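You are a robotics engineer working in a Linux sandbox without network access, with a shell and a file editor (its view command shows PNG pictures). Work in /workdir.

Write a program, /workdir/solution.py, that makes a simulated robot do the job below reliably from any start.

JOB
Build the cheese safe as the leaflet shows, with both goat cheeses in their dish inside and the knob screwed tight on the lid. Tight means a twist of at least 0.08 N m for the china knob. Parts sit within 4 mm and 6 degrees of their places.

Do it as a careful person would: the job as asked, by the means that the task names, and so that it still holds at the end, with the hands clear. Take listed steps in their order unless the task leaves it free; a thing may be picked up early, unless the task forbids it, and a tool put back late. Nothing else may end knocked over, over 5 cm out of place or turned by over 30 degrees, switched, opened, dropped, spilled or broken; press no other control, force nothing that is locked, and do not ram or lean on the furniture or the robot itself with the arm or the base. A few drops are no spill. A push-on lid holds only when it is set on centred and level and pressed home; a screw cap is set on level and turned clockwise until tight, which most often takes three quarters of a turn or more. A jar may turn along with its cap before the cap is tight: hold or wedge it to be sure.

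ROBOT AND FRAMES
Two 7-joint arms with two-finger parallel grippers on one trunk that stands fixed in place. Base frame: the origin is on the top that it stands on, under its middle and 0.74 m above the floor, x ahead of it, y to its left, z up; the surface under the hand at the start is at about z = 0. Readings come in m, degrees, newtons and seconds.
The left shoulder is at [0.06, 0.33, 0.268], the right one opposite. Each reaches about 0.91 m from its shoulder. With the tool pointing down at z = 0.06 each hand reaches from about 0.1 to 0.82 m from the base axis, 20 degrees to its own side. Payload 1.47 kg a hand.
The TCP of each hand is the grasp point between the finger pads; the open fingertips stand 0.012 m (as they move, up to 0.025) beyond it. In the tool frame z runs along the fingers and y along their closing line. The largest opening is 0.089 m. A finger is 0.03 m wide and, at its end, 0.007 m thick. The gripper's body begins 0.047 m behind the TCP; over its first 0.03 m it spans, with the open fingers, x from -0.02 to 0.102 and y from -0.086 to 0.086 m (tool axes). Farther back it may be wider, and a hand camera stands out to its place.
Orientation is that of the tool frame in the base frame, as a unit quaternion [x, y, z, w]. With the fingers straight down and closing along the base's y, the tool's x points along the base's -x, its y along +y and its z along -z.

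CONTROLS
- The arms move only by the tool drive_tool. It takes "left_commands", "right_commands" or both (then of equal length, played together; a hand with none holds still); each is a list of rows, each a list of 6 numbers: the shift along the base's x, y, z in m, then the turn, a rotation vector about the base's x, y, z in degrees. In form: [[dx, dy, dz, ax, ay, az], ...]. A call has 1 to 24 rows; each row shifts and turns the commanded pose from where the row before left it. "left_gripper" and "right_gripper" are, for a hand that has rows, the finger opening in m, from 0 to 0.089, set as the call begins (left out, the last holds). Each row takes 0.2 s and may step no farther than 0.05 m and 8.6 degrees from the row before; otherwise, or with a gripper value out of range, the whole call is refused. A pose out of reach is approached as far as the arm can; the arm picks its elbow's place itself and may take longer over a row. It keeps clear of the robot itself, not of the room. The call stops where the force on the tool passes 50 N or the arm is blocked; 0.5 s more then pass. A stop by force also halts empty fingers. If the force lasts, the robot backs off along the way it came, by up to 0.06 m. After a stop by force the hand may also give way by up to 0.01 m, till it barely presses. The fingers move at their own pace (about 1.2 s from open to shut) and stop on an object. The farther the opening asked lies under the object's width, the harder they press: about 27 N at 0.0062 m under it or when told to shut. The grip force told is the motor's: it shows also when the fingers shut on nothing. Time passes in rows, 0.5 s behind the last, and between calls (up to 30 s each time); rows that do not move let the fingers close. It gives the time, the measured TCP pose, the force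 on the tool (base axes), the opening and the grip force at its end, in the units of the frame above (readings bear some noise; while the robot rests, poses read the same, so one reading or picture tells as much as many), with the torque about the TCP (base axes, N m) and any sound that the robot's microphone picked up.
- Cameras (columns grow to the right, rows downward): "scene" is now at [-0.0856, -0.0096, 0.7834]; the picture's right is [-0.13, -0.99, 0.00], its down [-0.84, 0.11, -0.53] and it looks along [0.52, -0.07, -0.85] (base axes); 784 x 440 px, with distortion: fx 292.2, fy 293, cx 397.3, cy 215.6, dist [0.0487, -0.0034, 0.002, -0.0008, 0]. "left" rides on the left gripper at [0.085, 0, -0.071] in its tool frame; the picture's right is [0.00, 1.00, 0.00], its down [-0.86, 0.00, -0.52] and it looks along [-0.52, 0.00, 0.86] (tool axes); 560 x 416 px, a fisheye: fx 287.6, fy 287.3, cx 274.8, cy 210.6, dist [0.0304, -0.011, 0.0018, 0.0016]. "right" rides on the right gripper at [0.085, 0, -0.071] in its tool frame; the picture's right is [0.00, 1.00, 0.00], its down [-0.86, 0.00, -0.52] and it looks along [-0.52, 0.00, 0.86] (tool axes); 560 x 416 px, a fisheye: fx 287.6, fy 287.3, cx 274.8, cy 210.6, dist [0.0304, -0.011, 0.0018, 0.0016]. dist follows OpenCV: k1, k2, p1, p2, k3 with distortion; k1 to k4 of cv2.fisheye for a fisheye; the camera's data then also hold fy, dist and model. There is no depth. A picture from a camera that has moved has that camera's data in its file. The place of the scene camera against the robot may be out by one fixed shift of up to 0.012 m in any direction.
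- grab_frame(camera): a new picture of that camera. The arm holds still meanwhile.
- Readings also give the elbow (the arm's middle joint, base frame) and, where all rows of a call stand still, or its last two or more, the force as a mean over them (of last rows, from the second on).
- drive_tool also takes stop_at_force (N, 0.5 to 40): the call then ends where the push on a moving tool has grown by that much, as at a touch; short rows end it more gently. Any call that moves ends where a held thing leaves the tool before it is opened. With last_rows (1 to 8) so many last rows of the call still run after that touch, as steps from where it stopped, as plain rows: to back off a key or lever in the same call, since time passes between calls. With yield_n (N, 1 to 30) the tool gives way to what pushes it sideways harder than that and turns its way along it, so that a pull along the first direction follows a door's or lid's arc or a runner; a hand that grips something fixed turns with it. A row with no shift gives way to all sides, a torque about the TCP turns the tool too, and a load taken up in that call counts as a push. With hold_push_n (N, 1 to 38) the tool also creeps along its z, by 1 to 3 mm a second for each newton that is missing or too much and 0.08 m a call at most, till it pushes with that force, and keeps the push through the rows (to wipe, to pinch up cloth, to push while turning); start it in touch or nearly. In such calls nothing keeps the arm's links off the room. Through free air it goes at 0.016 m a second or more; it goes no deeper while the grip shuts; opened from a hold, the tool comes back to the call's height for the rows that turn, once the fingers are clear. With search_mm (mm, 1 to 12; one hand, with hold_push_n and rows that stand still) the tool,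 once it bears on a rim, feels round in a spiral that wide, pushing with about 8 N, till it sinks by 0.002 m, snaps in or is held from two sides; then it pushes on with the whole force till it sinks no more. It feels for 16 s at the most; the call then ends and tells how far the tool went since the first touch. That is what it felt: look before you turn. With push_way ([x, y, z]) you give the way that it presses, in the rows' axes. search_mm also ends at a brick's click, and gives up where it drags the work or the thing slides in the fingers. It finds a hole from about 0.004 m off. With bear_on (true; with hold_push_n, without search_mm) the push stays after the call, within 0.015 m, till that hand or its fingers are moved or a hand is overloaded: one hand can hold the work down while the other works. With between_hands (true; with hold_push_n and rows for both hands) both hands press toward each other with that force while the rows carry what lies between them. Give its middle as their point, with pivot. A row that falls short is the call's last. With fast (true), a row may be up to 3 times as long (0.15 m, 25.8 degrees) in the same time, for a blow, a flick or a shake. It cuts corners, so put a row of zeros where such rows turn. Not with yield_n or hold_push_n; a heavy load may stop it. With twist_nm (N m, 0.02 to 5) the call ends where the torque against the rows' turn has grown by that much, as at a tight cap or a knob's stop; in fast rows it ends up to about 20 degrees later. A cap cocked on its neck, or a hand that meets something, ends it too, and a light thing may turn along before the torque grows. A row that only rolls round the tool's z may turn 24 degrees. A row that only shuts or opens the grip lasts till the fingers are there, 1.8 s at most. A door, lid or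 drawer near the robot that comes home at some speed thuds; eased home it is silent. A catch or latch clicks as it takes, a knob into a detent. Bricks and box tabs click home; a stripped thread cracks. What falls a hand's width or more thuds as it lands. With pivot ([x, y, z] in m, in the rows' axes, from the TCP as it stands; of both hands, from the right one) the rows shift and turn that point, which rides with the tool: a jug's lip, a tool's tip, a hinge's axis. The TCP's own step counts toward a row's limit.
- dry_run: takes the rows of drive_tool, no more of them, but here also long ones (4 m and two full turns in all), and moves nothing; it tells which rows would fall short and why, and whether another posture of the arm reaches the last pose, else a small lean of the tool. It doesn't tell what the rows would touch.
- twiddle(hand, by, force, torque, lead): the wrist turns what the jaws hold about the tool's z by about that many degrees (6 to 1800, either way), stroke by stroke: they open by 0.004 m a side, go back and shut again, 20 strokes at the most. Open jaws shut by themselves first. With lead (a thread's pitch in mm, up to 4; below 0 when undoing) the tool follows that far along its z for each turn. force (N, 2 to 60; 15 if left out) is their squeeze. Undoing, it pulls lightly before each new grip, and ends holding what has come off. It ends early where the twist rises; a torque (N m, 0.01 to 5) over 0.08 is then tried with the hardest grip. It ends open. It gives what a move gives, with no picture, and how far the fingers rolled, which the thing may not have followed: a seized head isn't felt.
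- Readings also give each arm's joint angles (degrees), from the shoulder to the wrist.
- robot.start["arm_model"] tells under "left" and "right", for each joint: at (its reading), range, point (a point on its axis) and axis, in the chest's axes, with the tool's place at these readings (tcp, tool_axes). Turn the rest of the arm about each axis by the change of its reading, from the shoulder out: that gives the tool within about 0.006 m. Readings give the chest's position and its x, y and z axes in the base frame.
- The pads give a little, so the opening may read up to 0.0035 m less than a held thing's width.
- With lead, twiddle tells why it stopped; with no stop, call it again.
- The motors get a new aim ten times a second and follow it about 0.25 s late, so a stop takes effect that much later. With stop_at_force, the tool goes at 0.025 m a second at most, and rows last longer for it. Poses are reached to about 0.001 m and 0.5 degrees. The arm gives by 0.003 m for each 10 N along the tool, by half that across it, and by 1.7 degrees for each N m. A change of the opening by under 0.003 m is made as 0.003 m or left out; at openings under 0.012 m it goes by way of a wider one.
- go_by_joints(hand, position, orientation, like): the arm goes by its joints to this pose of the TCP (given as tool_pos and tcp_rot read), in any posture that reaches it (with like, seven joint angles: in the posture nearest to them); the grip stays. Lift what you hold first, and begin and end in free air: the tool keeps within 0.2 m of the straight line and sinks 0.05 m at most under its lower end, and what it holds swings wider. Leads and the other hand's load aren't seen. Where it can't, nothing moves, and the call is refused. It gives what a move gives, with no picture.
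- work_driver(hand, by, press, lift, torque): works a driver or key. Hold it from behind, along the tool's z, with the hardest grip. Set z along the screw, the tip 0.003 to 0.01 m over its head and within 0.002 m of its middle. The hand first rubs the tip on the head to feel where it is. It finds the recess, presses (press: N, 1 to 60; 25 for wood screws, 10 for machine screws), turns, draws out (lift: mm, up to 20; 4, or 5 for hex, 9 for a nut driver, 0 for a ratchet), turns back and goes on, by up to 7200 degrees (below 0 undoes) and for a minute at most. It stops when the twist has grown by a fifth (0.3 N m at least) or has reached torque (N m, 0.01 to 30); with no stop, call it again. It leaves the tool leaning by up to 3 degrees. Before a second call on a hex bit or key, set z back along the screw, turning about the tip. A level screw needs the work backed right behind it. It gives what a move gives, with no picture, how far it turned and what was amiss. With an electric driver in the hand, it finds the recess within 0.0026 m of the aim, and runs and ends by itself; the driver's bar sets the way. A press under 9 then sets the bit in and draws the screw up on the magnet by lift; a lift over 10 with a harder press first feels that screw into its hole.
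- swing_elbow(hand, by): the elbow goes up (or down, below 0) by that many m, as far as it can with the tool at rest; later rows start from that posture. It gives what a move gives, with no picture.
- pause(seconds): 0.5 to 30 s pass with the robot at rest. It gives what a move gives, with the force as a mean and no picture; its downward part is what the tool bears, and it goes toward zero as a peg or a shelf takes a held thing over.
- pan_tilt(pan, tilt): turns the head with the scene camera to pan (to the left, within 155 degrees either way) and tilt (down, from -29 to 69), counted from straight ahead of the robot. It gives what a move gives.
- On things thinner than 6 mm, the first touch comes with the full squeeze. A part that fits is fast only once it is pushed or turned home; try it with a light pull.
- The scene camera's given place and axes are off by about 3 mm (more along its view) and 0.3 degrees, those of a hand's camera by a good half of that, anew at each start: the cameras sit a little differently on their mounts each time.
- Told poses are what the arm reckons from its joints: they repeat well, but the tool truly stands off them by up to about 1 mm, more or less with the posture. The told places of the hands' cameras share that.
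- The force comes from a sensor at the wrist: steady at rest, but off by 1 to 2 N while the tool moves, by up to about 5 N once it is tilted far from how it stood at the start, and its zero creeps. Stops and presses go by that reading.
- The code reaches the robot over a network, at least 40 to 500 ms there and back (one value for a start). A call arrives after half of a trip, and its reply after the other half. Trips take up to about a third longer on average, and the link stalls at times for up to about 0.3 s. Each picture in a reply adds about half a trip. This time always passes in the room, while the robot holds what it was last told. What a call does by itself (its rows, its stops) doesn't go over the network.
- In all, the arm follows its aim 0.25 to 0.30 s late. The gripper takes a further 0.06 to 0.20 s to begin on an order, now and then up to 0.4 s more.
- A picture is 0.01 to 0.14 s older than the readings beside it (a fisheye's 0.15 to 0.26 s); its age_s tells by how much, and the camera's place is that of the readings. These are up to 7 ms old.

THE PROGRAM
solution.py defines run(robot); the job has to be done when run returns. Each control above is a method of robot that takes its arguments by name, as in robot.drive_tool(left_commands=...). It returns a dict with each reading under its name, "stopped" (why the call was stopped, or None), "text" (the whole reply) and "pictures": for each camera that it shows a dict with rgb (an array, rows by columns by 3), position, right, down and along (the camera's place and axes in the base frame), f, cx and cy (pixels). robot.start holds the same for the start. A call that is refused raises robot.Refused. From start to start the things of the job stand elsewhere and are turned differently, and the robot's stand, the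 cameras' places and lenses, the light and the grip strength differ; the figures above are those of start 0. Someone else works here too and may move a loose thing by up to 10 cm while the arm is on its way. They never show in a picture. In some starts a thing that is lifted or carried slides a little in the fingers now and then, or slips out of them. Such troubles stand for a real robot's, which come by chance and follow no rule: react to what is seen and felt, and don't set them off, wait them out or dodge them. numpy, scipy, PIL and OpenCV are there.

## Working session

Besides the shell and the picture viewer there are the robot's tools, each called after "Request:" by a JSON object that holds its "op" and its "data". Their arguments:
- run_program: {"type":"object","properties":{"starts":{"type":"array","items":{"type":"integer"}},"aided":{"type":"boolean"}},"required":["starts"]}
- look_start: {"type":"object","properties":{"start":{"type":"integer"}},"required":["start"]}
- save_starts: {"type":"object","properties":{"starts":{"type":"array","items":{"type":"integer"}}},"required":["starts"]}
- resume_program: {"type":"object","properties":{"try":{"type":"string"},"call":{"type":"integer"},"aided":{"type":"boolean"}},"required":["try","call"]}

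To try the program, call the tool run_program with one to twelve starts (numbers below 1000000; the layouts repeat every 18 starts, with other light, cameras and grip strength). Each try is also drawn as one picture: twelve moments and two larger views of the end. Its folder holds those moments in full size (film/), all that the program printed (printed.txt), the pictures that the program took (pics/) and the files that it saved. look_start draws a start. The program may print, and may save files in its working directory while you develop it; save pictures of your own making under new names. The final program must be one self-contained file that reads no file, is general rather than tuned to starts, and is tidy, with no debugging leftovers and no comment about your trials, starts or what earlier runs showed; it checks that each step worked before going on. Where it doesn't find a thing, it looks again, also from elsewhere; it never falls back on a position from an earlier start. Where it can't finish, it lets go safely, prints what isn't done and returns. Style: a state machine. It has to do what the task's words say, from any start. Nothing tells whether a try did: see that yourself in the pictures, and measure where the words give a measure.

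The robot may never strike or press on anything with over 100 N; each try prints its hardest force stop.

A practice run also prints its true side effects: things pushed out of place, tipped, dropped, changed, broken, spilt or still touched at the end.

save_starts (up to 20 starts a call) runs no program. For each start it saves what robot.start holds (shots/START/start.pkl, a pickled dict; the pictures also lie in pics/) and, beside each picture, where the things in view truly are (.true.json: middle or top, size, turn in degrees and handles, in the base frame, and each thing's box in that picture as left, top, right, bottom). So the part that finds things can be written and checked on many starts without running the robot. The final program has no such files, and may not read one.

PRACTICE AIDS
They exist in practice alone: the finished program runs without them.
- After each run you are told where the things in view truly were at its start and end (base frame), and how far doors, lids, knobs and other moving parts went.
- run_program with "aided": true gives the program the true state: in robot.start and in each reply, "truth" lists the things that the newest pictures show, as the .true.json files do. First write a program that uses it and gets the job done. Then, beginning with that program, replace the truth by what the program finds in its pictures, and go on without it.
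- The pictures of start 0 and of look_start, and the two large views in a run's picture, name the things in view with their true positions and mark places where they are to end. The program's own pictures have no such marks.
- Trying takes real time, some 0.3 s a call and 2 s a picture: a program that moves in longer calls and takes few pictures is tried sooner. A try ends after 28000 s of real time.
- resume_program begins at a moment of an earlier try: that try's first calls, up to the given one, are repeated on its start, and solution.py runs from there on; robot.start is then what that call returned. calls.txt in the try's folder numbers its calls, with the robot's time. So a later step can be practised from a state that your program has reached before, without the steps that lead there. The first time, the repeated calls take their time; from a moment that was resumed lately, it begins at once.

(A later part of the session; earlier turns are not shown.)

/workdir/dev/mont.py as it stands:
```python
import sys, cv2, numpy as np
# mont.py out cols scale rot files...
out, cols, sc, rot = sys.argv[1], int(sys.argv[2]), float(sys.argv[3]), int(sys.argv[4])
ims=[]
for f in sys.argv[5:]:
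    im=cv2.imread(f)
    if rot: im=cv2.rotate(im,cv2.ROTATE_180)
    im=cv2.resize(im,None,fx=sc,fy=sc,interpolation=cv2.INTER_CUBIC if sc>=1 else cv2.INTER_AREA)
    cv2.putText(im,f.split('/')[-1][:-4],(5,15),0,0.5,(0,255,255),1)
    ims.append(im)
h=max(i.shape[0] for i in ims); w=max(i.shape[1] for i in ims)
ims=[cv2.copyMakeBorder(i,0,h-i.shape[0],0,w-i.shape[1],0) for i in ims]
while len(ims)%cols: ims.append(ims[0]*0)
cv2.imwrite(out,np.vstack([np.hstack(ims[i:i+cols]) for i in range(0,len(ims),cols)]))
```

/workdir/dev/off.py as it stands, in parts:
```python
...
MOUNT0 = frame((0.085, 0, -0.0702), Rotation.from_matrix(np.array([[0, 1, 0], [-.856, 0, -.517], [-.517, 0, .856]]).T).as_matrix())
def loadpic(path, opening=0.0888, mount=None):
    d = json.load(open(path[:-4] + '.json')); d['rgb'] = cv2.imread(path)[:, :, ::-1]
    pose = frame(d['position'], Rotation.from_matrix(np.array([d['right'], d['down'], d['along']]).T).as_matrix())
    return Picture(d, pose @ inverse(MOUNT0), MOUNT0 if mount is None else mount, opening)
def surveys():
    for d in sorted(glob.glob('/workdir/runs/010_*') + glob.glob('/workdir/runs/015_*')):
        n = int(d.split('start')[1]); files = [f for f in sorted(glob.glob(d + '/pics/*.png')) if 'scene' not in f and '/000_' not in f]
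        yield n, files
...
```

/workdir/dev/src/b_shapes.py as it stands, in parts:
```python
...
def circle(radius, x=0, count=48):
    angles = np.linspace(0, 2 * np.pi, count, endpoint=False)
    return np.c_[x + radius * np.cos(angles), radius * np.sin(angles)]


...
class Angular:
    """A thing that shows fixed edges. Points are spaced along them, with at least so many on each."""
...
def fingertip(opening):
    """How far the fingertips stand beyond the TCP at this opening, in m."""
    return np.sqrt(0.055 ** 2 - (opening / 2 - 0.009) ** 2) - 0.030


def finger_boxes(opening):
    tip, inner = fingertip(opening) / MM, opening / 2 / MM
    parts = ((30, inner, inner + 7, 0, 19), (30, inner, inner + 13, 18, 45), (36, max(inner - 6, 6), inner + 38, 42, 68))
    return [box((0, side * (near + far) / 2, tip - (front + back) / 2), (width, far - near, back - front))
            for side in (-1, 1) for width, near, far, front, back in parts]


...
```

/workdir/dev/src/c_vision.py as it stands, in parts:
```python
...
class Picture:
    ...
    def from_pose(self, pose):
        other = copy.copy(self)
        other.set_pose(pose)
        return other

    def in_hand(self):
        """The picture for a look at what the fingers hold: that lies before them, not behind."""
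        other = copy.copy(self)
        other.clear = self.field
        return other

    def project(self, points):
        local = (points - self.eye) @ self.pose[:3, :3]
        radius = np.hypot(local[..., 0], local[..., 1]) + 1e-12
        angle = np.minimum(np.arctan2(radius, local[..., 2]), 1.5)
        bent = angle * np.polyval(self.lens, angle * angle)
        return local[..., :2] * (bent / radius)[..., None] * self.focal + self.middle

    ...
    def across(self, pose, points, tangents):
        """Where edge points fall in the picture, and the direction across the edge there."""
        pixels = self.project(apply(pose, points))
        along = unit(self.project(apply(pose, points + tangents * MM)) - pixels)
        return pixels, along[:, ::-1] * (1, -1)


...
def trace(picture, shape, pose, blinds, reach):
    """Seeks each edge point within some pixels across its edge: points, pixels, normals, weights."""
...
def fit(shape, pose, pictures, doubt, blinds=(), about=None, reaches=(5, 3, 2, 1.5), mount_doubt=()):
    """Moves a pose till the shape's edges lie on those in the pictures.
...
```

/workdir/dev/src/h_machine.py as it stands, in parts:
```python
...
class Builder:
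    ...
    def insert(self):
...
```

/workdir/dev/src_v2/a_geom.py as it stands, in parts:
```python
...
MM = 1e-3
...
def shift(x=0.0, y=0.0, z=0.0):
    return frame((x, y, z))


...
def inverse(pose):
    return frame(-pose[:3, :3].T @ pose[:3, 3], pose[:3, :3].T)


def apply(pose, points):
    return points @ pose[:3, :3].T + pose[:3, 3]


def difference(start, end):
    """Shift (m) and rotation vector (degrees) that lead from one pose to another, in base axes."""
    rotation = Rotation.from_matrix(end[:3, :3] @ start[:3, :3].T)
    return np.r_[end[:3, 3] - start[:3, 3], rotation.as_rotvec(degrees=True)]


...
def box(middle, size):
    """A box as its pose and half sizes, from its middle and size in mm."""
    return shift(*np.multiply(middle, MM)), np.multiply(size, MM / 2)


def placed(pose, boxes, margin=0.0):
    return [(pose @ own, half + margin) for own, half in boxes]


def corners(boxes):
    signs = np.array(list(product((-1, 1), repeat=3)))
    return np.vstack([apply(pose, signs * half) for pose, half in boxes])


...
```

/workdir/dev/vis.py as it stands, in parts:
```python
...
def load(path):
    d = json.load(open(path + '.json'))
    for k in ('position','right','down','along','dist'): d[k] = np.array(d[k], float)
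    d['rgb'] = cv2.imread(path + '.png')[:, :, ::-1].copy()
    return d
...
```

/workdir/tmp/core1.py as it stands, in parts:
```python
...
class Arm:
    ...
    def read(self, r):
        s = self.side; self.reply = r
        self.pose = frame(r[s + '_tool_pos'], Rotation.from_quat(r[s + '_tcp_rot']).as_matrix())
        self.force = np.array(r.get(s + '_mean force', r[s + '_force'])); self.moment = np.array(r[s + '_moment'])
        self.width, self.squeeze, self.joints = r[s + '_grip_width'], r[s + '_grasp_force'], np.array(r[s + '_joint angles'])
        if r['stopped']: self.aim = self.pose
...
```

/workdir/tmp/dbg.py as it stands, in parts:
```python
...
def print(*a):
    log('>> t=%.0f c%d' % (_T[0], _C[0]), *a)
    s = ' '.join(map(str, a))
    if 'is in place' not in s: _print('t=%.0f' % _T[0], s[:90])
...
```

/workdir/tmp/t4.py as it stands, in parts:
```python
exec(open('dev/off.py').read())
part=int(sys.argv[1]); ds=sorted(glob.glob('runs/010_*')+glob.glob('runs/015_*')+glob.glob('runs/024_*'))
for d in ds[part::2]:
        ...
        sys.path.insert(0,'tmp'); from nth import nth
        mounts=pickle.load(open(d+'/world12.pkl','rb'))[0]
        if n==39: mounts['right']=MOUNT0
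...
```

```bash
cd /workdir && cat runs/025_start58/log.txt | cut -c1-230 | grep -v "feel r\|grip " | sed -n 1,100p
```

```text
SURVEY t=98 c40 #12 base [279 -78  12] t0; board [289 201   3] t0; board [ 292 -360    2] t0; lid [ 369 -361   35] t0; dish [ 194 -263   15] t0; long  [305 256  58] t0; long  [405 256  58] t0; short [355 126  57] t0; short [250 12
   unreachable left 11 [608.4 -77.3  35.9 235.5   0.   -0. ] hort: row 10, 11 (row 10: the arm would meet the other arm; short by 0.055 m and 5.0 degrees; no c
   unreachable left 11 [608.4 -77.3  35.9  55.5  -0.    0. ] hort: row 9, 10 (row 9: the arm would meet the other arm; short by 0.009 m and 1.0 degrees; no cle
   unreachable left 11 [612.4 -76.7  35.9 235.    0.   -0. ] hort: row 10, 11 (row 10: the arm would meet the other arm; short by 0.051 m and 5.0 degrees; no c
   unreachable left 11 [604.5 -77.8  35.9 236.    0.   -0. ] hort: row 10, 11 (row 10: the arm would meet the other arm; short by 0.057 m and 5.0 degrees; no c
   unreachable left 11 [612.4 -76.7  35.9  55.   -0.    0. ] hort: row 9, 10, 11 (row 9: the arm would meet the other arm; short by 0.007 m and 1.0 degrees; no
   unreachable left 11 [604.5 -77.8  35.9  56.   -0.    0. ] hort: row 9, 10 (row 9: the arm would meet the other arm; short by 0.019 m and 2.0 degrees; no cle
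   unreachable left 11 [608.4 -77.3  39.9 235.5   0.   -0. ] hort: row 10, 11 (row 10: the arm would meet the other arm; short by 0.054 m and 5.0 degrees; no c
   unreachable left 11 [608.4 -77.3  39.9  55.5  -0.    0. ] hort: row 9, 10 (row 9: the arm would meet the other arm; short by 0.009 m and 1.0 degrees; no cle
   unreachable left 11 [608.4 -77.3  38.9 235.5   0.   -0. ] hort: row 10, 11 (row 10: the arm would meet the other arm; short by 0.054 m and 5.0 degrees; no c
   unreachable left 11 [608.4 -77.3  38.9  55.5  -0.    0. ] hort: row 9, 10 (row 9: the arm would meet the other arm; short by 0.009 m and 1.0 degrees; no cle
   unreachable left 11 [611.6 -76.9  39.2 235.1   0.  -15. ] hort: row 10 (row 10: the arm would meet the other arm; short by 0.01 m and 1.0 degrees; another p
JOB t=98 c53 left dish [ 193.9 -263.5   15.3] tilt 0 -> place 0 [278.6 -78.   19.7] pick [611.6 -76.9  39.2  55.1  -0.   15. ] put [462.3 -62.5  51.6 264.4   0.   15. ]
   see dish #13 0.76 (0.74) [ 1.5  2.   0.7 -0.  -0.  -0.3] tilt 0.0
   see dish #14 0.67 (0.66) [ 0.1 -0.   0.9 -0.  -0.   0.1] tilt 0.0
   see dish #15 0.69 (0.60) [-0.5  0.2  0.8 -0.  -0.   0.1] tilt 0.0
   load #16 0.63 [ 0.2  1.4  0.8 -0.  -0.1 -0. ] w 56.0 F 16.3
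   load #17 0.51 [-0.7 -0.1  1.  -0.  -2.2  0. ] w 56.0 F 15.9
   load #18 0.61 [-0.8  0.2  1.3 -0.  -1.9  0. ] w 56.0 F 16.0
   see base #18 0.27 (0.17) [-0.6 -0.5  0.7  0.  -0.   0.3] tilt 0.0
   see base #19 0.61 (0.59) [-0.3  1.1  0.7 -0.   0.  -0.3] tilt 0.0
   see dish #19 0.72 (0.69) [ 0.2  0.3 -0.1 -0.   0.   0.5] tilt 0.0
>> t=176 c85 The dish is in place.
JOB t=195 c91 right cheese [ 236.7 -387.    25.9] tilt 0 -> place 1 [252.  -87.7  30. ] pick [183.9 -17.8  46.5 167.8   0.  -15. ] put [307.4  51.6  67.6 180.8   0.  -15. ]
   see cheese #20 0.80 (0.73) [-0.7 -0.1  0.2 -0.  -0.  -0. ] tilt 0.0
   see cheese #21 0.59 (0.51) [-0.4  0.3  0.3 -0.  -0.  -0. ] tilt 0.0
   see cheese #22 0.52 (0.45) [-0.   0.   0.5  0.   0.   0. ] tilt 0.0
   load #23 0.82 [ 0.4 -0.4 -1.6  0.  -0.1 -0. ] w 43.5 F 3.0
   load #24 0.83 [ 0.5  0.   0.4  0.  -0.2 -0. ] w 43.2 F 2.5
   load #25 0.88 [-0.1  0.   0.1  0.  -0.4 -0. ] w 43.2 F 2.8
   see dish #25 0.60 (0.59) [ 1.5 -1.3  0.5  0.   0.  -0.5] tilt 0.0
   see dish #26 0.61 (0.58) [ 0.1  0.3 -0.   0.   0.   0.3] tilt 0.0
   see cheese #26 0.92 (0.90) [ 0.5 -1.1 -0.1 -0.   0.  -0. ] tilt 0.0
>> t=243 c125 The cheese is in place.
JOB t=243 c127 right cheese [  97.9 -437.8   14.7] tilt 0 -> place 2 [305.4 -67.5  30.5] pick [117.9 -70.3  35.  190.3   0.  -30. ] put [363.   47.   67.9 185.2   0.  -30. ]
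   see cheese #27 0.47 (0.39) [-0.4  0.5  0.2 -0.  -0.  -0. ] tilt 0.0
   see cheese #28 0.39 (0.32) [-0.1  1.   0.2  0.  -0.   0. ] tilt 0.0
   see cheese #29 0.15 (0.13) [-0.6  0.6  0.2  0.  -0.  -0. ] tilt 0.0
>> t=260 c135 APPROACH: the cheese is not where it was
SURVEY t=307 c157 #35 base [278 -78  11] t0; board [289 201   3] t0; board [ 291 -360    2] t0; lid [ 369 -362   35] t0; long  [305 256  58] t0; long  [405 256  58] t0; short [355 126  57] t0; short [250 127  57] t0; post [174 172
JOB t=332 c164 right cheese [  97.5 -438.4   14.2] tilt 0 -> place 2 [304.7 -67.1  28.2] pick [118.3 -70.6  34.6 190.6   0.  -30. ] put [362.8  47.1  65.6 185.    0.  -30. ]
   see cheese #36 0.40 (0.32) [ 0.   1.4  0.2 -0.  -0.  -0. ] tilt 0.0
   see cheese #37 0.29 (0.23) [-0.3  1.   0.2  0.  -0.  -0. ] tilt 0.0
   see cheese #38 0.27 (0.19) [-0.7  1.7  0.1 -0.  -0.  -0. ] tilt 0.0
   load #39 0.39 [ 0.9 -0.2 -3.7  0.   0.  -0. ] w 43.5 F 2.3
   load #40 0.78 [ 0.6 -0.2 -0.9  0.  -0.3 -0. ] w 43.5 F 2.7
   load #41 0.84 [-0.2  0.   0.1  0.  -0.3 -0. ] w 43.5 F 2.8
   see dish #41 0.53 (0.33) [-1.  -2.1  0.2  0.  -0.  -0.2] tilt 0.0
   see dish #42 0.52 (0.35) [-0.1  0.7  0.2  0.   0.  -0.1] tilt 0.0
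   see cheese #42 0.57 (0.52) [ 3.2  0.4  0.2  0.   0.  -0. ] tilt 0.0
>> t=394 c207 The cheese is in place.
JOB t=409 c213 left post [174.4 111.   66.4] tilt 0 -> place 3 [ 229.2 -157.3    4.2] pick [247.1 -62.4 109.9 152.9   0.    0. ] put [515.8 -70.8 105.2 182.7   0.    0. ]
   see post #43 0.75 (0.72) [ 0.2  1.2  0.  -0.   0.  -0.4] tilt 0.0
   see post #44 0.60 (0.59) [-0.2  0.9  0.   0.  -0.  -1.5] tilt 0.0
   see post #45 0.52 (0.51) [-0.1  1.7  0.2 -0.   0.   1.7] tilt 0.0
   load #46 0.41 [-0.9  0.5 28.1  0.1 -0.5  0. ] w 20.0 F 27.9
   load #47 0.30 [-0.1 -0.1  0.1  0.1  0.  -0. ] w 20.0 F 27.2
   load #48 0.40 [-1.  -0.  -0.1  0.1 -0.6 -0. ] w 20.0 F 27.9
   see base #48 0.69 (0.56) [ 0.5  2.1  0.7  0.  -0.  -0.2] tilt 0.0
   see base #49 0.74 (0.70) [ 0.4 -0.3  0.4  0.   0.   0.1] tilt 0.0
   see post #49 0.74 (0.68) [-3.3  3.5  0.   1.8  0.9 -0.5] tilt 2.0
>> t=472 c254 RELEASE: the post does not sit in its place
SURVEY t=536 c280 #55 base [279 -78  12] t0; board [289 201   3] t0; board [ 291 -360    1] t0; lid [ 369 -361   34] t0; long  [305 256  58] t0; long  [405 256  58] t0; short [355 126  57] t0; short [250 126  57] t0; post [175 171
   unreachable right 11 [514.1  77.1 110.3 193.5   0.    0. ] short: row 10, 11 (row 10: the arm would meet the other arm; short by 0.023 m and 3.0 degrees; ano
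   unreachable right 11 [510.8  77.  109.8 193.6  -0.   15. ] short: row 10 (row 10: the arm would meet the other arm; short by 0.008 m and 1.0 degrees; another
   unreachable right 11 [514.1  77.1 110.3 103.5   0.    0. ] short: row 10 (row 10: the arm would meet the other arm; short by 0.003 m and 0.0 degrees; another
   unreachable right 11 [507.3  76.9 118.3 193.7   0.    0. ] short: row 10, 11 (row 10: the arm would meet the other arm; short by 0.021 m and 2.0 degrees; ano
   unreachable right 11 [514.1  77.1 110.3 283.5   0.    0. ] short: row 10 (row 10: the arm would meet the other arm; short by 0.003 m and 0.0 degrees; another
   unreachable right 22 [308.6  64.  113.7 137.7   0.    0. ] short: row 12 (row 12: the arm would meet the other arm; short by 0.045 m and 0.0 degrees; another
JOB t=576 c294 right post [174.5 171.1  66.8] tilt 0 -> place 6 [188.7 -55.2   4.7] pick [502.2  76.8 115.7 193.9  -0.   15. ] put [295.3  63.2 111.1 228.6   0.   15. ]
   see post #56 0.87 (0.81) [ 1.2 -2.6  0.  -0.  -0.  -0.2] tilt 0.0
   see post #57 0.86 (0.74) [-0.  -0.1  0.1 -0.   0.  -0.1] tilt 0.0
   see post #58 0.72 (0.60) [-0.1 -0.4  0.3  0.  -0.   0. ] tilt 0.0
   load #59 0.72 [ 2.1 -0.7  1.1  0.3  0.9  0. ] w 20.0 F 20.9
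   load #60 0.80 [ 0.3  0.1 -1.2 -0.1 -0.4  0. ] w 20.0 F 21.0
   load #61 0.85 [-0.  -0.  -0.1  0.  -0.   0. ] w 20.0 F 20.5
   see base #61 0.80 (0.58) [ 1.5 -1.   0.4  0.  -0.  -0.1] tilt 0.0
   see base #62 0.73 (0.60) [ 0.  -0.2  0.3 -0.  -0.   0.1] tilt 0.0
   see post #62 0.85 (0.84) [ 0.2 -0.9  0.  -0.3 -0.3  0.1] tilt 0.5
>> t=646 c337 The post is in place.
JOB t=661 c343 left post [175.1 231.   66.7] tilt 0 -> place 5 [329.5  -0.7   5.4] pick [154.4 -39.9 109.8 218.7  -0.  -15. ] put [425.6 -51.3 105.9  73.   -0.  -15. ]
   see post #63 0.68 (0.45) [-1.5 -0.5  0.   0.   0.   1.2] tilt 0.0
   see post #64 0.64 (0.61) [-1.8 -0.2  0.1  0.   0.   0.3] tilt 0.0
   see post #65 0.50 (0.41) [-2.3 -0.5  0.6  0.  -0.   0.3] tilt 0.0
   load #66 0.83 [ 4.6  1.1 -2.1  0.2  1.5 -0. ] w 20.0 F 20.3
   load #67 0.87 [-0.1 -0.  -0.2  0.1 -0.2  0. ] w 20.0 F 20.3
   load #68 0.83 [ 0.1  0.  -0.1 -0.  -0.   0. ] w 20.0 F 20.7
   see base #68 0.39 (0.31) [-2.2  1.9  0.3 -0.  -0.   0.4] tilt 0.0
   see base #69 0.41 (0.37) [-0.  -0.5  0.2 -0.  -0.  -0.1] tilt 0.0
   see post #69 0.68 (0.67) [ 3.3  1.1  0.   0.  -0.8 -0.7] tilt 0.8
>> t=725 c385 The post is in place.
JOB t=725 c387 left post [339.9 475.  141. ] tilt 93 -> place None [410.  20.   0.] pick [350.   23.9 147.  169.3 -32.3 -43.7] put [458.8 -41.2  97.2 161.2   0.   45. ]
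   see post #70 0.06 (0.04) [ 0.6 -3.5 -1.3 -0.5 -1.   2. ] tilt 91.9
>> t=735 c390 APPROACH: the post is not where it was
SURVEY t=788 c414 #76 base [278 -79  12] t0; board [289 201   3] t0; board [ 291 -360    2] t0; lid [ 369 -361   35] t0; long  [305 256  58] t0; long  [405 256  58] t0; short [356 126  57] t0; short [250 126  57] t0; knob [  83 -2
>> t=788 c414 CHOOSE: neither hand can get at the next part
SURVEY t=872 c437 #82 base [278 -79  11] t0; board [289 201   2] t0; board [ 291 -360    1] t0; lid [ 369 -362   35] t0; long  [305 256  58] t0; long  [405 256  58] t0; short [356 126  56] t0; short [250 127  57] t0; knob [  83 -2
>> t=872 c437 CHOOSE: neither hand can get at the next part
SURVEY t=940 c461 #88 base [279 -79  12] t0; board [289 201   2] t0; board [ 291 -360    2] t0; lid [ 369 -361   34] t0; long  [305 256  58] t0; long  [405 256  58] t0; short [355 126  57] t0; short [250 126  57] t0; knob [  83 -2
JOB t=940 c463 left post [277.9 475.9 139.7] tilt 96 -> place None [410.  20.   0.] pick [295.7  29.1 143.6 165.  -32.7 -46.8] put [458.8 -41.2  97.2 161.2   0.   45. ]
```

```bash
cd /workdir && cat runs/025_start55/log.txt | cut -c1-190 | grep -v "grip \|unreachable" | awk '/JOB t=.* cheese/ && !a {a=1} a' | sed -n '1,26p'; echo ...; cat runs/025_start55/log.txt | cut -c1-190 | grep -v "grip \|unreachable" | sed -n '/>> t=678/,/>> t=1413/p' | grep -v "see base\|feel r0 free" | head -120
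```

```text
JOB t=180 c81 right cheese [ 256.2 -382.1   27.3] tilt 0 -> place 2 [331.3 -41.9  29.5] pick [203.  -14.9  43.8 194.9   0.    0. ] put [395.8  46.7  63.  185.4   0.    0. ]
   see cheese #20 0.89 (0.88) [ 0.3 -0.5 -0.1 -0.   0.   0. ] tilt 0.0
   see cheese #21 0.77 (0.74) [-0.4 -0.1 -0.   0.   0.  -0. ] tilt 0.0
   see cheese #22 0.74 (0.69) [-0.1 -0.1  0.   0.  -0.   0. ] tilt 0.0
   load #23 0.74 [-1.7 -0.3  0.4  0.  -0.4 -0. ] w 43.5 F 3.5
   load #24 0.86 [-0.4  0.1  0.3 -0.  -0.  -0. ] w 43.5 F 3.0
   load #25 0.78 [-0.  -0.1  0.1 -0.   0.1 -0. ] w 43.5 F 3.3
   see dish #25 0.66 (0.64) [ 0.8 -0.9  0.2  0.  -0.   0.1] tilt 0.0
   feel r0 touch [ 0.1  0.4 -0.4  0.1  0.1 -0.1] tool [ 0.1 -0.4] F [ 0.2 -0.3  1.3] lim 1.0 t 230.6
   see dish #26 0.65 (0.63) [-0.2  0.3 -0.2  0.   0.  -0. ] tilt 0.0
   see cheese #26 0.91 (0.90) [ 1.7  0.8 -0.1 -0.   0.  -0. ] tilt 0.0
>> t=235 c117 The cheese is in place.
JOB t=251 c124 right cheese [ 165.  -381.8   22.1] tilt 18 -> place None [ 230. -550.    0.] pick [126.1 -31.4  37.2 152.4 -15.8 -20.3] put [293.7 -52.7  30.3 172.7  -0.  -30. ]
   see cheese #27 0.88 (0.85) [-0.3 -0.5 -0.8  0.3  0.1  0.2] tilt 17.7
   see cheese #28 0.84 (0.81) [-0.1  0.3 -0.1  0.6  0.4  0.4] tilt 17.3
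   see cheese #29 0.67 (0.59) [-0.4  0.7  0.3  0.6  0.1  0.8] tilt 17.2
   load #30 0.83 [-1.3 -0.3  0.7  0.   0.2 -0. ] w 43.5 F 3.3
   load #31 0.72 [ 0.1  0.1 -0.2 -0.   0.1  0. ] w 43.5 F 2.8
   load #32 0.89 [ 0.1 -0.  -0.1 -0.   0.1  0. ] w 43.5 F 3.0
   feel r0 touch [-0.3  0.1  0.6  0.  -0.   0.1] tool [-0.1 -0.2] F [-0.6  0.   2.7] lim 1.1 t 295.1
   see cheese #33 0.75 (0.65) [ 1.5 -1.6 -0.1  0.  -0.   0. ] tilt 0.0
>> t=300 c151 The cheese is set down.
JOB t=300 c153 right cheese [ 231.5 -551.6   16.9] tilt 0 -> place 1 [387.4 -50.1  29.5] pick [280.2 -52.3  33.4 172.3   0.    0. ] put [430.7  40.5  62.9 161.7   0.    0. ]
   see cheese #34 0.74 (0.64) [-0.2  0.1 -0.1  0.   0.   0. ] tilt 0.0
   see cheese #35 0.70 (0.55) [-0.5  0.  -0.1  0.   0.  -0. ] tilt 0.0
   see cheese #36 0.72 (0.68) [0.2 0.5 0.1 0.  0.  0. ] tilt 0.0
...
>> t=678 c390 RELEASE: the post does not sit in its place
SURVEY t=740 c416 #73 base [359 -44  12] t0; board [342 250   3] t0; board [ 340 -310    3] t0; lid [ 418 -310   34] t0; long  [354 306  56] t0; long  [455 309  56] t0; short [410 177  56] t
JOB t=740 c418 left post [226.  275.7  66.9] tilt 0 -> place 5 [276.9 -88.5   5.3] pick [177.8 -17.7 110.  201.2   0.  -15. ] put [473.3 -62.3 105.8 234.4   0.  -15. ]
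   see post #74 0.73 (0.71) [-1.1  1.   0.   0.   0.  -1.6] tilt 0.0
   see post #75 0.67 (0.47) [-1.2 -0.3 -0.   0.  -0.   0. ] tilt 0.0
   see post #76 0.59 (0.58) [-1.3  0.2  0.6  0.  -0.   0.5] tilt 0.0
   load #77 0.78 [ 3.6  0.3 -0.8 -0.   1.3  0. ] w 20.1 F 21.7
   load #78 0.80 [-0.2  0.  -0.1 -0.  -0.3 -0. ] w 20.1 F 21.7
   load #79 0.78 [ 0.1 -0.  -0.1  0.  -0.  -0. ] w 20.1 F 21.5
   feel r0 touch [ 0.4 -0.4  0.8 -0.1 -0.4  0.1] tool [0.2 0.4] F [-0.6 -1.1  5.2] lim 4.3 t 797.2
   see post #80 0.64 (0.61) [-2.7  0.2  0.  -0.   0.8  0. ] tilt 0.8
>> t=802 c459 The post is in place.
JOB t=802 c461 left post [223.4 335.8  66.4] tilt 0 -> place 6 [ 425.3 -108.3    5.7] pick [166.9   2.  109.5 180.6   0.  -15. ] put [568.1 -50.4 106.2  42.9  -0.  -15. ]
   see post #81 0.77 (0.69) [-1.1  0.8  0.1  0.  -0.   0.2] tilt 0.0
   see post #82 0.69 (0.62) [-0.8 -0.2  0.2  0.  -0.   0. ] tilt 0.0
   see post #83 0.62 (0.60) [-1.3 -0.3  0.6  0.  -0.  -0.4] tilt 0.0
   load #84 0.70 [ 4.3  0.1 -1.7  0.1  1.8 -0. ] w 20.1 F 21.2
   load #85 0.48 [ 0.1 -0.1 -0.4  0.1 -0.3 -0. ] w 20.1 F 21.6
   load #86 0.53 [ 0.   0.1 -0.2 -0.1 -0.2  0. ] w 20.1 F 22.4
   feel r0 touch [-0.1 -0.9  0.7 -0.1 -0.2  0.1] tool [-1.1 -0.1] F [1.8 1.3 5.8] lim 5.2 t 860.3
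   see post #87 0.68 (0.64) [ 2.8 -0.3  0.  -0.  -0.9 -0.3] tilt 0.9
>> t=866 c502 The post is in place.
JOB t=866 c504 left long panel [354.4 305.5  56. ] tilt 0 -> place 7 [364.4  11.2  26. ] pick [295.4  -4.8 102.2  97.3   0.    0. ] put [440.7 -46.3 119.7 219.3   0.    0. ]
   see long panel #88 0.54 (0.34) [ 0.7  0.8  0.1  0.   0.  -0.4] tilt 0.0
   see long panel #89 0.61 (0.38) [ 0.1  0.4  0.1 -0.   0.  -0. ] tilt 0.0
   see long panel #90 0.58 (0.32) [-0.2 -0.2  0.1 -0.   0.  -0.2] tilt 0.0
   load #91 0.31 [ 0.3  0.  -1.  -0.1 -0.1 -0.1] w 5.6 F 27.4
   load #92 0.26 [ 0.2  0.  -0.5  0.  -0.1 -0. ] w 5.6 F 27.1
   load #93 0.37 [-0.1  0.1 -0.2  0.  -0.1 -0. ] w 5.6 F 27.1
   see post #93 0.80 (0.65) [-2.   6.1  0.1  2.   1.2 -1.5] tilt 4.3
   see post #93 0.67 (0.54) [-2.1  2.5  0.   0.6  0.9 -5.3] tilt 1.7
   stages [-3.9  3.8  0.   0.1  4.2 -2.1] [-1.7  3.7  0.   0.1  4.2 -2.1]
   feel r0 touch [ 0.   0.2  0.4 -0.  -0.1  0.2] tool [-0.   0.2] F [ 2.4 -4.4  6. ] lim 5.4 t 934.3
   see post #94 0.86 (0.77) [ 1.1 -1.7 -0.3 -2.9 -1.5 -0.1] tilt 1.2
   see post #94 0.74 (0.65) [-7.4 -0.3  0.1 -0.4  0.6  3.6] tilt 2.1
   see long panel #94 0.62 (0.50) [-4.3 -1.3  0.  -0.   0.   0. ] tilt 0.0
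>> t=940 c556 The long panel is in place.
JOB t=940 c558 left long panel [454.7 309.4  56.3] tilt 0 -> place 8 [349.7 -99.3  26. ] pick [395.2  -3.  102.5  94.8   0.    0. ] put [517.9 -56.  119.7 228.1   0.    0. ]
   see long panel #95 0.62 (0.48) [ 0.1 -0.4  0.1  0.   0.   0.2] tilt 0.0
   see long panel #96 0.64 (0.47) [-0.1  0.3  0.1 -0.   0.  -0. ] tilt 0.0
   see long panel #97 0.62 (0.32) [ 0.1  0.5  0.1 -0.  -0.   0.1] tilt 0.0
   load #98 0.24 [ 2.5 -0.2 -2.   0.   0.  -0. ] w 5.6 F 26.8
   load #99 0.70 [-0.2  0.1  0.3  0.  -0.1 -0. ] w 5.6 F 27.2
   load #100 0.53 [ 0.   0.1 -0.7 -0.  -0.1  0. ] w 5.6 F 27.2
   see post #100 0.62 (0.54) [-0.8  2.1  0.   0.4  0.7 -0.4] tilt 1.6
   see post #100 0.09 (0.05) [  -1.7   -1.2   -0.     2.7    0.2 -178.4] tilt 0.9
>> t=972 c578 ALIGN: the post is not where it was
   load #101 0.14 [-0.3 -0.1  0.5  0.   0.  -0. ] w 5.6 F 27.3
   load #102 0.22 [ 0.2  0.  -0.  -0.   0.1 -0. ] w 5.6 F 26.8
   feel r0 touch [ 0.6 -0.5  1.9 -0.   0.   0.1] tool [-0.6 -0.5] F [0.2 0.5 6.3] lim 4.8 t 1001.2
   see long panel #103 0.66 (0.58) [-0.4  2.3  0.1  0.   0.   0.4] tilt 0.0
>> t=1006 c604 The long panel is set down.
JOB t=1006 c606 left long panel [454.4 312.   56.7] tilt 0 -> place 8 [349.4 -98.3  26. ] pick [394.8  -2.6 102.9  95.1   0.    0. ] put [517.  -56.  119.7 227.4   0.    0. ]
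   see long panel #104 0.73 (0.55) [ 0.   0.1  0.1  0.   0.  -0.1] tilt 0.0
   see long panel #105 0.64 (0.58) [0.3 0.2 0.1 0.  0.  0.1] tilt 0.0
   see long panel #106 0.69 (0.49) [ 0.  -0.7  0.2 -0.   0.  -0.1] tilt 0.0
   load #107 0.57 [ 0.8 -0.1 -0.8 -0.   0.1 -0.1] w 5.6 F 26.9
   load #108 0.31 [ 0.3  0.1 -1.  -0.1 -0.1 -0. ] w 5.6 F 26.9
   load #109 0.50 [ 0.6 -0.  -0.5  0.1  0.1 -0. ] w 5.6 F 27.3
   see post #109 0.72 (0.71) [-4.6  1.5  0.1  0.7  2.1 -0.8] tilt 3.8
   see post #109 0.26 (0.14) [ -10.2    4.8    0.2   -4.3    5.1 -175.8] tilt 4.9
   stages [-7.5  2.7  0.   0.   4.2 -1.2] [-5.9  2.7  0.   0.   4.2 -1.2]
   ! 1060.8 stopped in row 24 (left hand): the force on the tool changed by as much as  [] [344.8 -96.3 136.8]
   load #110 0.41 [ 0.1 -0.1  0.5  0.1  0.1 -0. ] w 5.6 F 26.8
   see post #110 0.73 (0.70) [-1.9  1.6  0.9  0.2  0.6  1.1] tilt 4.4
   see post #110 0.49 (0.37) [ 0.5  2.1  0.6  0.7  1.4 -4. ] tilt 6.4
   stages [-8.4  3.4 -0.   0.1  4.2 -1.7] [-8.   3.4 -0.   0.1  4.2 -1.7]
   feel r1 free [-8.8  3.  95.1 -0.   4.3 -1.4] tool [15.5  2.6] F [ 0.5 -0.1  0.5] lim 1.7 t 1081.2
   feel r1 touch [-8.1  3.3 91.2  0.1  4.4 -1.4] tool [14.7  3.1] F [0.8 0.1 2.2] lim 2.0 t 1085.6
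   feel r1 touch [-8.3  3.6 91.5  0.2  4.3 -2.1] tool [14.9  3.5] F [0.4 0.2 3.5] lim 1.5 t 1090.8
   feel r1 touch [-8.2  3.7 91.6  0.2  4.2 -1.6] tool [14.5  3.7] F [0.1 0.2 2.9] lim 1.8 t 1095.9
   feel r1 touch [-8.4  4.2 91.5  0.2  4.4 -2.2] tool [15.2  4.1] F [0.6 0.1 3.7] lim 1.9 t 1102.2
   feel r1 touch [-8.7  3.  91.3  0.2  4.4 -1.3] tool [15.3  3. ] F [ 0.7 -0.2  3.6] lim 2.1 t 1108.4
   feel r1 touch [-8.5  5.8 90.9  0.3  4.6 -2.6] tool [15.7  5.6] F [0.5 0.5 3. ] lim 2.1 t 1116.0
   feel r1 free [-8.2  1.9 84.4  0.2  4.4 -0.7] tool [14.3  2. ] F [1.  0.  0.6] lim 2.0 t 1127.4
   feel r1 touch [ 1.2 -0.9  1.9  0.1 -0.4  0.7] tool [-1.2 -0.9] F [ 5.7 -1.5  6.3] lim 5.4 t 1140.3
   see post #111 0.44 (0.34) [-7.4  0.1  0.1 -0.6  3.2  1.3] tilt 7.4
   see post #111 0.14 (0.11) [-0.4  4.2  0.1  1.5 -0.3  1.2] tilt 7.2
>> t=1145 c715 RELEASE: the post is not where it was
SURVEY t=1206 c740 #117 base [352 -38  12] t0; board [342 250   3] t0; board [ 340 -310    3] t0; lid [ 419 -310   34] t0; short [409 178  56] t0; short [304 174  56] t0; post [262 -81  64] 
JOB t=1240 c747 right post [262.1 -81.   63.6] tilt 7 -> place 5 [270.5 -82.8   5.3] pick [318.9  50.9 115.5 124.1  -1.6  -6.5] put [320.9  50.6 114.3 121.8   0.    0. ]
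   see post #118 0.52 (0.51) [ 6.5 -3.7 -1.  -1.6 -3.5 -2.3] tilt 2.9
   see post #119 0.49 (0.49) [-0.3  0.3  0.  -0.  -0.  -0.4] tilt 2.9
   see post #120 0.33 (0.31) [-0.6  0.2  0.  -0.  -0.  -0.9] tilt 2.9
   load #121 0.45 [ 4.3 -0.3  8.8 -0.1  1.5 -0. ] w 20.1 F 21.0
   load #122 0.46 [ 0.1  0.1 -0.2 -0.  -0.  -0. ] w 20.1 F 20.8
   ! 1274.0 stopped in row 14 (right hand): the force on the tool changed by as much as [] [262.6 -82.1 228.3]
>> t=1274 c764 ALIGN: the post touched something on its way
   load #123 0.43 [-0.3 -0.2 -0.2  0.1 -0.3 -0. ] w 20.1 F 20.9
   load #124 0.18 [ 0. -0.  0. -0. -0. -0.] w 20.1 F 20.9
   ! 1287.8 stopped in row 3 (right hand): the force on the tool changed by as much as  [] [259.  -82.1 134.3]
   see post #125 0.41 (0.16) [ 2.2 -0.6  0.  -0.   0.   2.1] tilt 2.9
>> t=1292 c776 The post is set down.
JOB t=1292 c778 right post [266.4 -83.3  63. ] tilt 3 -> place 5 [270.5 -82.8   5.3] pick [322.6  49.7 106.5 123.7  -0.5  -2.9] put [324.6  49.6 106.3 122.8   0.    0. ]
   see post #126 0.41 (0.04) [ 0.8 -0.7  0.  -0.  -0.   2.5] tilt 2.9
>> t=1295 c780 APPROACH: the post is not where it was
SURVEY t=1342 c802 #132 base [352 -38  12] t0; board [341 250   3] t0; board [ 340 -310    3] t0; lid [ 419 -310   34] t0; short [409 178  56] t0; short [304 174  56] t0; post [432  11  63] 
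JOB t=1342 c804 left post [431.5  10.7  62.8] tilt 6 -> place 3 [433.7   6.3   5.2] pick [493.8 -40.8 106.1 213.5  -4.5  -3.2] put [494.4 -40.9 106.2 213.3   0.    0. ]
   see post #133 0.70 (0.67) [-1.3 -8.4  0.2 -4.5 -0.3 -0.9] tilt 2.4
   see post #134 0.63 (0.61) [-0.4  0.3  0.  -0.  -0.  -0.3] tilt 2.4
   see post #135 0.55 (0.52) [-1.2  0.   0.2 -0.  -0.   0. ] tilt 2.4
   load #136 0.70 [ 5.7  0.3 -0.3 -0.1  2.6 -0. ] w 20.1 F 21.2
   load #137 0.81 [ 1.3 -0.  -0.2  0.   0.6 -0.1] w 20.1 F 20.5
   load #138 0.94 [ 0.1 -0.   0.1  0.   0.1 -0. ] w 20.1 F 20.4
   feel r0 touch [-0.1 -0.3  0.8 -0.2 -0.3 -0.3] tool [ 0.  -0.3] F [-0.4 -0.5  5.5] lim 3.9 t 1408.0
   see post #139 0.67 (0.62) [ 0.6  0.9  0.   0.2 -0.7  0.6] tilt 0.7
>> t=1413 c843 The post is in place.
```

```bash
cd /workdir && cat tmp/nth.py; python dev/mont.py tmp/m.png 2 1 0 $(python tmp/nth.py runs/025_start58 29 45 46 65)
```

```text
import glob,sys,os
def nth(d,n):
    fs=[f for f in glob.glob(d+'/pics/*.png') if 'scene' not in f and '/000_' not in f]
    fs.sort(key=lambda f:int(os.path.basename(f).split('_')[0]))
    return fs[2:][n-1]
if __name__=='__main__': print(' '.join(nth(sys.argv[1],int(n)) for n in sys.argv[2:]))
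```

View /workdir/tmp/m.png

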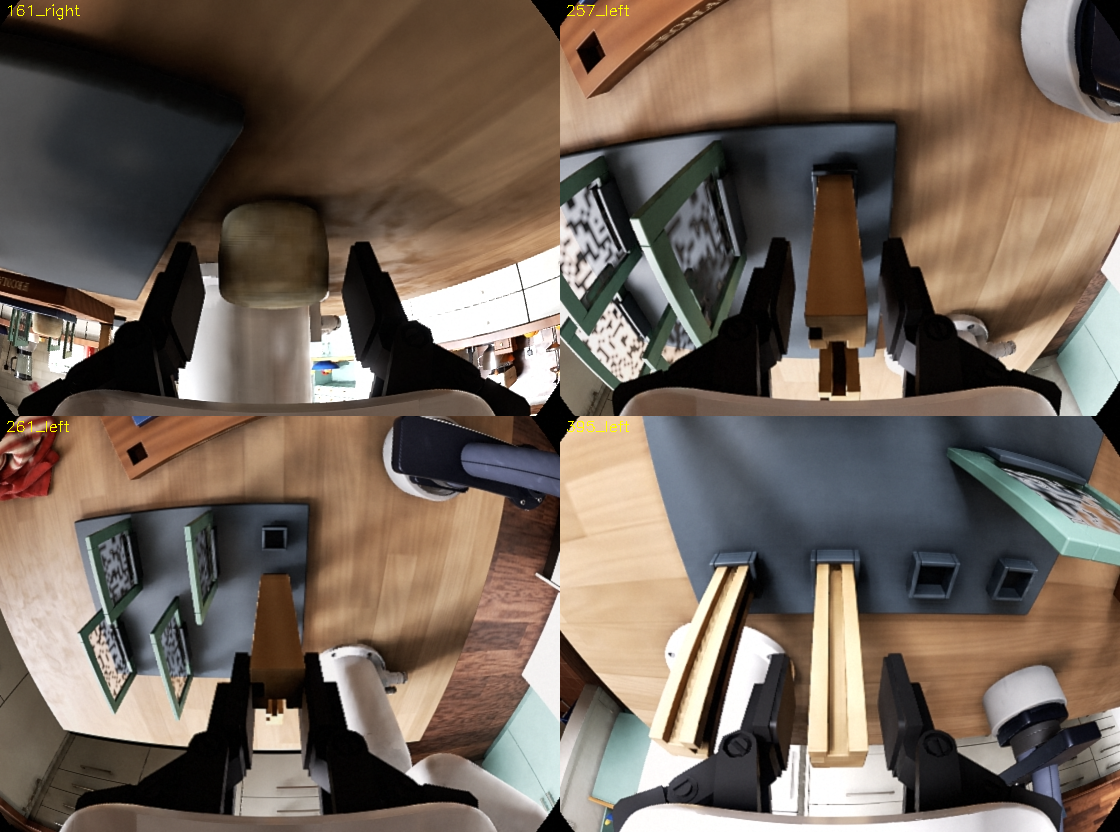

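```bash
cd /workdir && cat > tmp/f1.py <<'E'
exec(open('dev/off.py').read()); sys.path.insert(0,'tmp'); from nth import nth
ims=[]
for d,k in (('runs/025_start58',1),('runs/025_start55',7)):
    p=loadpic(nth(d,k)); im=(np.clip(p.rgb/255,0,1)**0.5*255).astype(np.uint8)[:,:,::-1].copy()
    big=cv2.resize(im,None,fx=4,fy=4,interpolation=cv2.INTER_CUBIC)
    for b in placed(p.tool,finger_boxes(0.0888)[::3]):
        for q in p.project(corners([b])): cv2.circle(big,tuple(np.round((q+.5)*4-.5).astype(int)),2,(0,255,0),-1)
    ims.append(np.hstack([big[230*4:370*4,100*4:230*4],big[230*4:370*4,330*4:460*4]]))
cv2.imwrite('tmp/m.png',np.vstack(ims))
E
python tmp/f1.py
```

```text
(no output)
```

View /workdir/tmp/m.png

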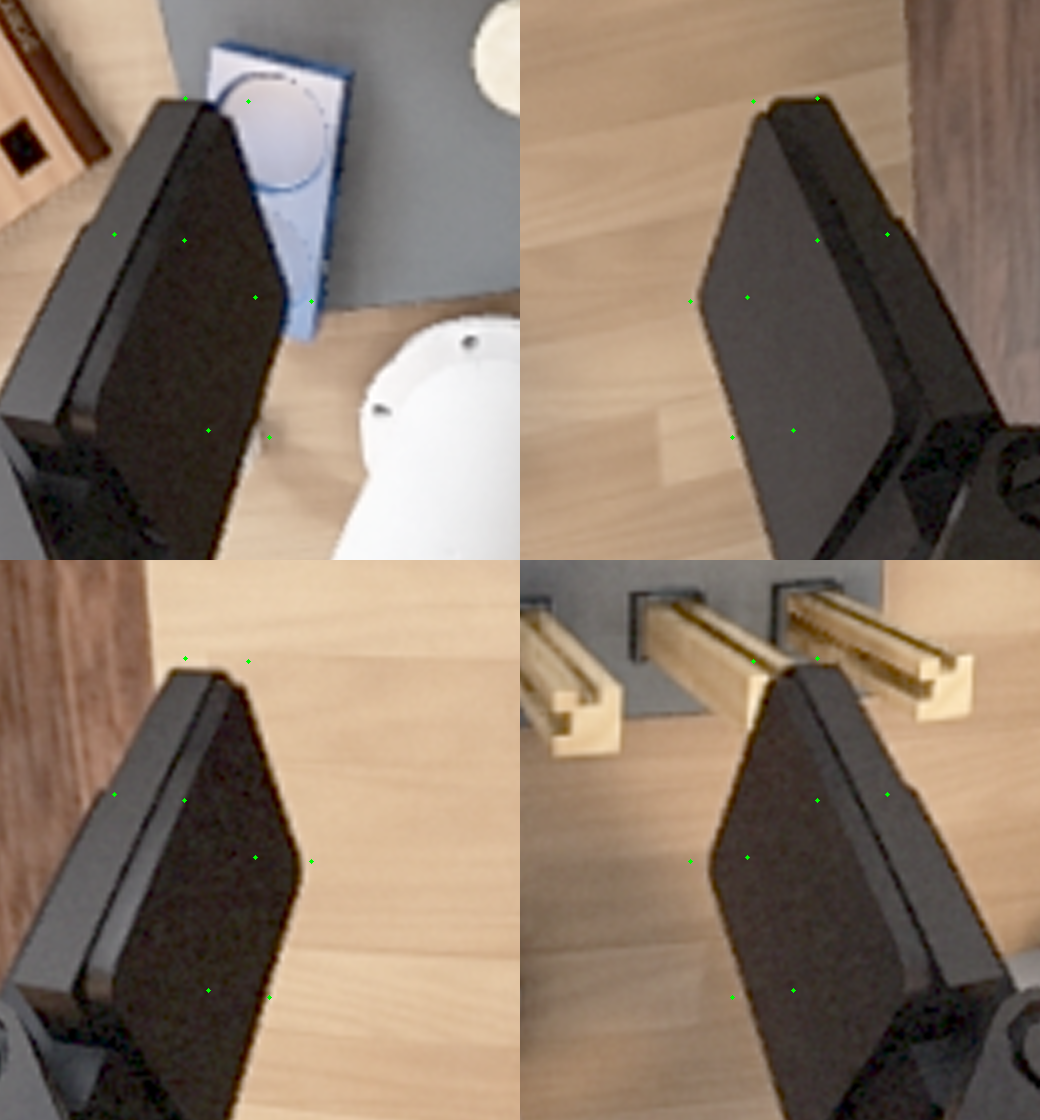

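```bash
cd /workdir && cat > tmp/f2.py <<'E'
exec(open('dev/off.py').read()); sys.path.insert(0,'tmp'); from nth import nth
from scipy.optimize import least_squares
def fshape(P,w=0.0881):
    tip=fingertip(w)/MM; inner=w/2/MM; a,b,c,d=P
    lines=[((15,inner+3.5,tip+a),(15,inner+6,tip+a)),((15,inner+7+b,tip-1),(15,inner+7+b,tip-12)),
           ((12,inner+c,tip-1),(-12,inner+c,tip-1)),((-15,inner+d,tip-3),(-15,inner+d,tip-20))]
    edges=[(np.array(p)*(1,s,1),np.array(q)*(1,s,1)) for s in (-1,1) for p,q in lines]
    return Angular(edges,[box((0,0,-60),(1,1,1))],100,8)
data=[]
for d in sorted(glob.glob('runs/010_*')+glob.glob('runs/015_*')):
    n=int(d.split('start')[1]); fs=dict(surveys())[n][:6]
    for side in ('right','left'):
        data.append((n,side,[loadpic(f).in_hand() for f in fs if side in f],None))
for d in sorted(glob.glob('runs/024_*')+glob.glob('runs/025_*')):
    n=int(d.split('start')[1]); mounts=pickle.load(open(d+'/world12.pkl','rb'))[0]
    for side,ks in (('right',(1,2,3)),('left',(7,8,9))):
        data.append((n,side,[loadpic(nth(d,k)).in_hand() for k in ks],mounts[side]))
def est(S,pics):
    views=[p.from_pose(MOUNT0) for p in pics]
    pose=fit(S,np.eye(4),views,(2,2,2,0,0,0),reaches=(8,5,3,2,1.5))[0]
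    return pose,views
P=np.array([0,0.8,0.8,0.3])
for it in range(4):
    S=fshape(P); T=[];R=[]
    for n,side,pics,m in data:
        pose,views=est(S,pics); T.append(-pose[:3,3]*1000)
        pts,px,nm,w=trace(views[0],S,pose,(),2)
        if len(pts)==64: R.append(((views[0].project(apply(pose,pts))-px)*nm).sum(1).reshape(2,4,8))
    T=np.array(T); R=np.median(np.array(R),(0,3))
    print('P',P,'mean T',T.mean(0),'sd',T.std(0),'res',R.ravel())
    # choose P so that, at the mean true translation 0, lines fall on the observed ones
    v=views[0]; target=v.project(apply(shift(*(-T.mean(0)/1000)),S.points)); nm=v.across(np.eye(4),S.points,S.tangents)[1]
    target=target-nm*np.repeat(R.ravel(),8)[:,None]
    P=least_squares(lambda q:((v.project(fshape(q).points)-target)*nm).sum(1),P).x
for (n,side,pics,m),t in zip(data,T):
    if m is not None:
        dm=difference(MOUNT0,m); tipp=np.array([0,0,0.01])
        e=(apply(m@inverse(MOUNT0),tipp)-tipp)*1000
        one=np.array([-est(S,[p])[0][:3,3]*1000 for p in pics])
        print(n,side,'fingers',t,'sd',one.std(0),'| base-cal at TCP',e,'rot',dm[3:],'| diff',e-t)
E
python tmp/f2.py
```

```text
P [0.  0.8 0.8 0.3] mean T [-0.89 -0.32  1.87] sd [1.48 0.95 1.62] res [-0.02 -0.07 -1.28  0.5   0.03  0.06  0.21 -0.32]
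P [-0.84  1.44  1.48  0.89] mean T [ 0.11 -0.29 -0.15] sd [1.48 0.96 1.61] res [-0.17  0.07 -1.18  0.14  0.09 -0.18  1.44 -0.04]
P [-0.89  1.42  0.75  0.89] mean T [ 0.   -0.27  0.1 ] sd [1.48 0.96 1.59] res [-0.02 -0.05  0.02  0.05  0.02 -0.13  0.12 -0.01]
P [-1.01  1.43  0.78  0.9 ] mean T [ 0.01 -0.27  0.01] sd [1.48 0.96 1.59] res [ 0.01 -0.07  0.06  0.04 -0.   -0.1   0.08  0.  ]
38 right fingers [-1.36 -1.15 -2.62] sd [0.04 0.03 0.05] | base-cal at TCP [-1.72 -0.81 -3.95] rot [-0.1  -0.14 -0.03] | diff [-0.36  0.34 -1.33]
38 left fingers [-2.02  0.2   3.22] sd [0.01 0.   0.02] | base-cal at TCP [-2.79 -0.06  1.6 ] rot [-0.08  0.23 -0.02] | diff [-0.77 -0.25 -1.62]
39 right fingers [ 1.43  1.52 -2.38] sd [0.01 0.01 0.07] | base-cal at TCP [-1.44  1.46  0.27] rot [0.98 0.09 0.67] | diff [-2.87 -0.05  2.64]
39 left fingers [-1.47  0.56 -0.74] sd [0.01 0.01 0.01] | base-cal at TCP [-3.39  0.19 -1.28] rot [ 0.07  0.13 -0.06] | diff [-1.92 -0.37 -0.54]
47 right fingers [ 0.8  -0.63 -0.83] sd [0.05 0.02 0.11] | base-cal at TCP [ 0.34 -0.85 -1.98] rot [ 0.02 -0.32 -0.13] | diff [-0.45 -0.22 -1.15]
47 left fingers [1.5  0.38 0.42] sd [0.01 0.01 0.  ] | base-cal at TCP [ 1.72  1.07 -0.91] rot [ 0.15 -0.02  0.19] | diff [ 0.22  0.69 -1.32]
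54 right fingers [-2.93  0.16  3.71] sd [0.01 0.01 0.04] | base-cal at TCP [-2.96  1.08  2.81] rot [ 0.18 -0.29  0.03] | diff [-0.02  0.92 -0.91]
54 left fingers [-1.1  -0.58 -0.19] sd [0.02 0.01 0.02] | base-cal at TCP [-2.28 -0.07 -1.31] rot [ 0.11 -0.17  0.24] | diff [-1.18  0.52 -1.11]
55 right fingers [-0.11  0.07 -0.47] sd [0.01 0.01 0.01] | base-cal at TCP [-1.94 -0.18 -1.04] rot [-0.08 -0.02  0.11] | diff [-1.83 -0.25 -0.58]
55 left fingers [-0.79 -0.55  1.1 ] sd [0.01 0.01 0.03] | base-cal at TCP [-1.53 -0.21 -0.51] rot [-0.32  0.24 -0.33] | diff [-0.74  0.34 -1.61]
56 right fingers [ 0.31 -0.77  2.32] sd [0.17 0.09 0.05] | base-cal at TCP [-0.68 -0.91  0.9 ] rot [-0.03 -0.08  0.19] | diff [-1.   -0.13 -1.42]
56 left fingers [-0.99 -1.43 -2.32] sd [0.01 0.01 0.01] | base-cal at TCP [-0.34 -0.62 -3.61] rot [ 0.32 -0.23 -0.03] | diff [ 0.65  0.81 -1.29]
57 right fingers [ 1.22  0.7  -2.31] sd [0.05 0.02 0.08] | base-cal at TCP [-0.46  0.51 -3.79] rot [-0.21  0.14  0.04] | diff [-1.68 -0.18 -1.47]
57 left fingers [ 1.22 -1.14 -2.1 ] sd [0.01 0.01 0.01] | base-cal at TCP [ 0.86 -0.55 -3.1 ] rot [ 0.1   0.02 -0.1 ] | diff [-0.37  0.59 -1.01]
58 right fingers [-1.6   0.79  0.89] sd [0.06 0.01 0.13] | base-cal at TCP [-2.    0.4  -0.79] rot [-0.15 -0.18  0.03] | diff [-0.41 -0.39 -1.68]
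58 left fingers [-0.46 -0.68 -0.17] sd [0.03 0.01 0.06] | base-cal at TCP [-1.23  0.66 -2.03] rot [ 0.23 -0.09  0.18] | diff [-0.77  1.35 -1.86]
59 right fingers [-2.32 -1.65  4.01] sd [0.81 0.54 0.95] | base-cal at TCP [-1.74 -1.68  2.55] rot [-0.17 -0.52 -0.12] | diff [ 0.59 -0.03 -1.46]
59 left fingers [ 1.6   0.24 -0.76] sd [0.   0.   0.01] | base-cal at TCP [ 0.37  0.44 -2.  ] rot [-0.04 -0.04 -0.22] | diff [-1.23  0.2  -1.24]
60 right fingers [ 0.46 -0.11 -1.89] sd [0.02 0.02 0.05] | base-cal at TCP [-0.45 -0.78 -3.43] rot [-0.16  0.21  0.08] | diff [-0.91 -0.67 -1.55]
60 left fingers [-1.57 -0.69  0.91] sd [0.02 0.01 0.02] | base-cal at TCP [-2.72  0.32  0.19] rot [-0.21  0.06 -0.21] | diff [-1.15  1.01 -0.72]
```

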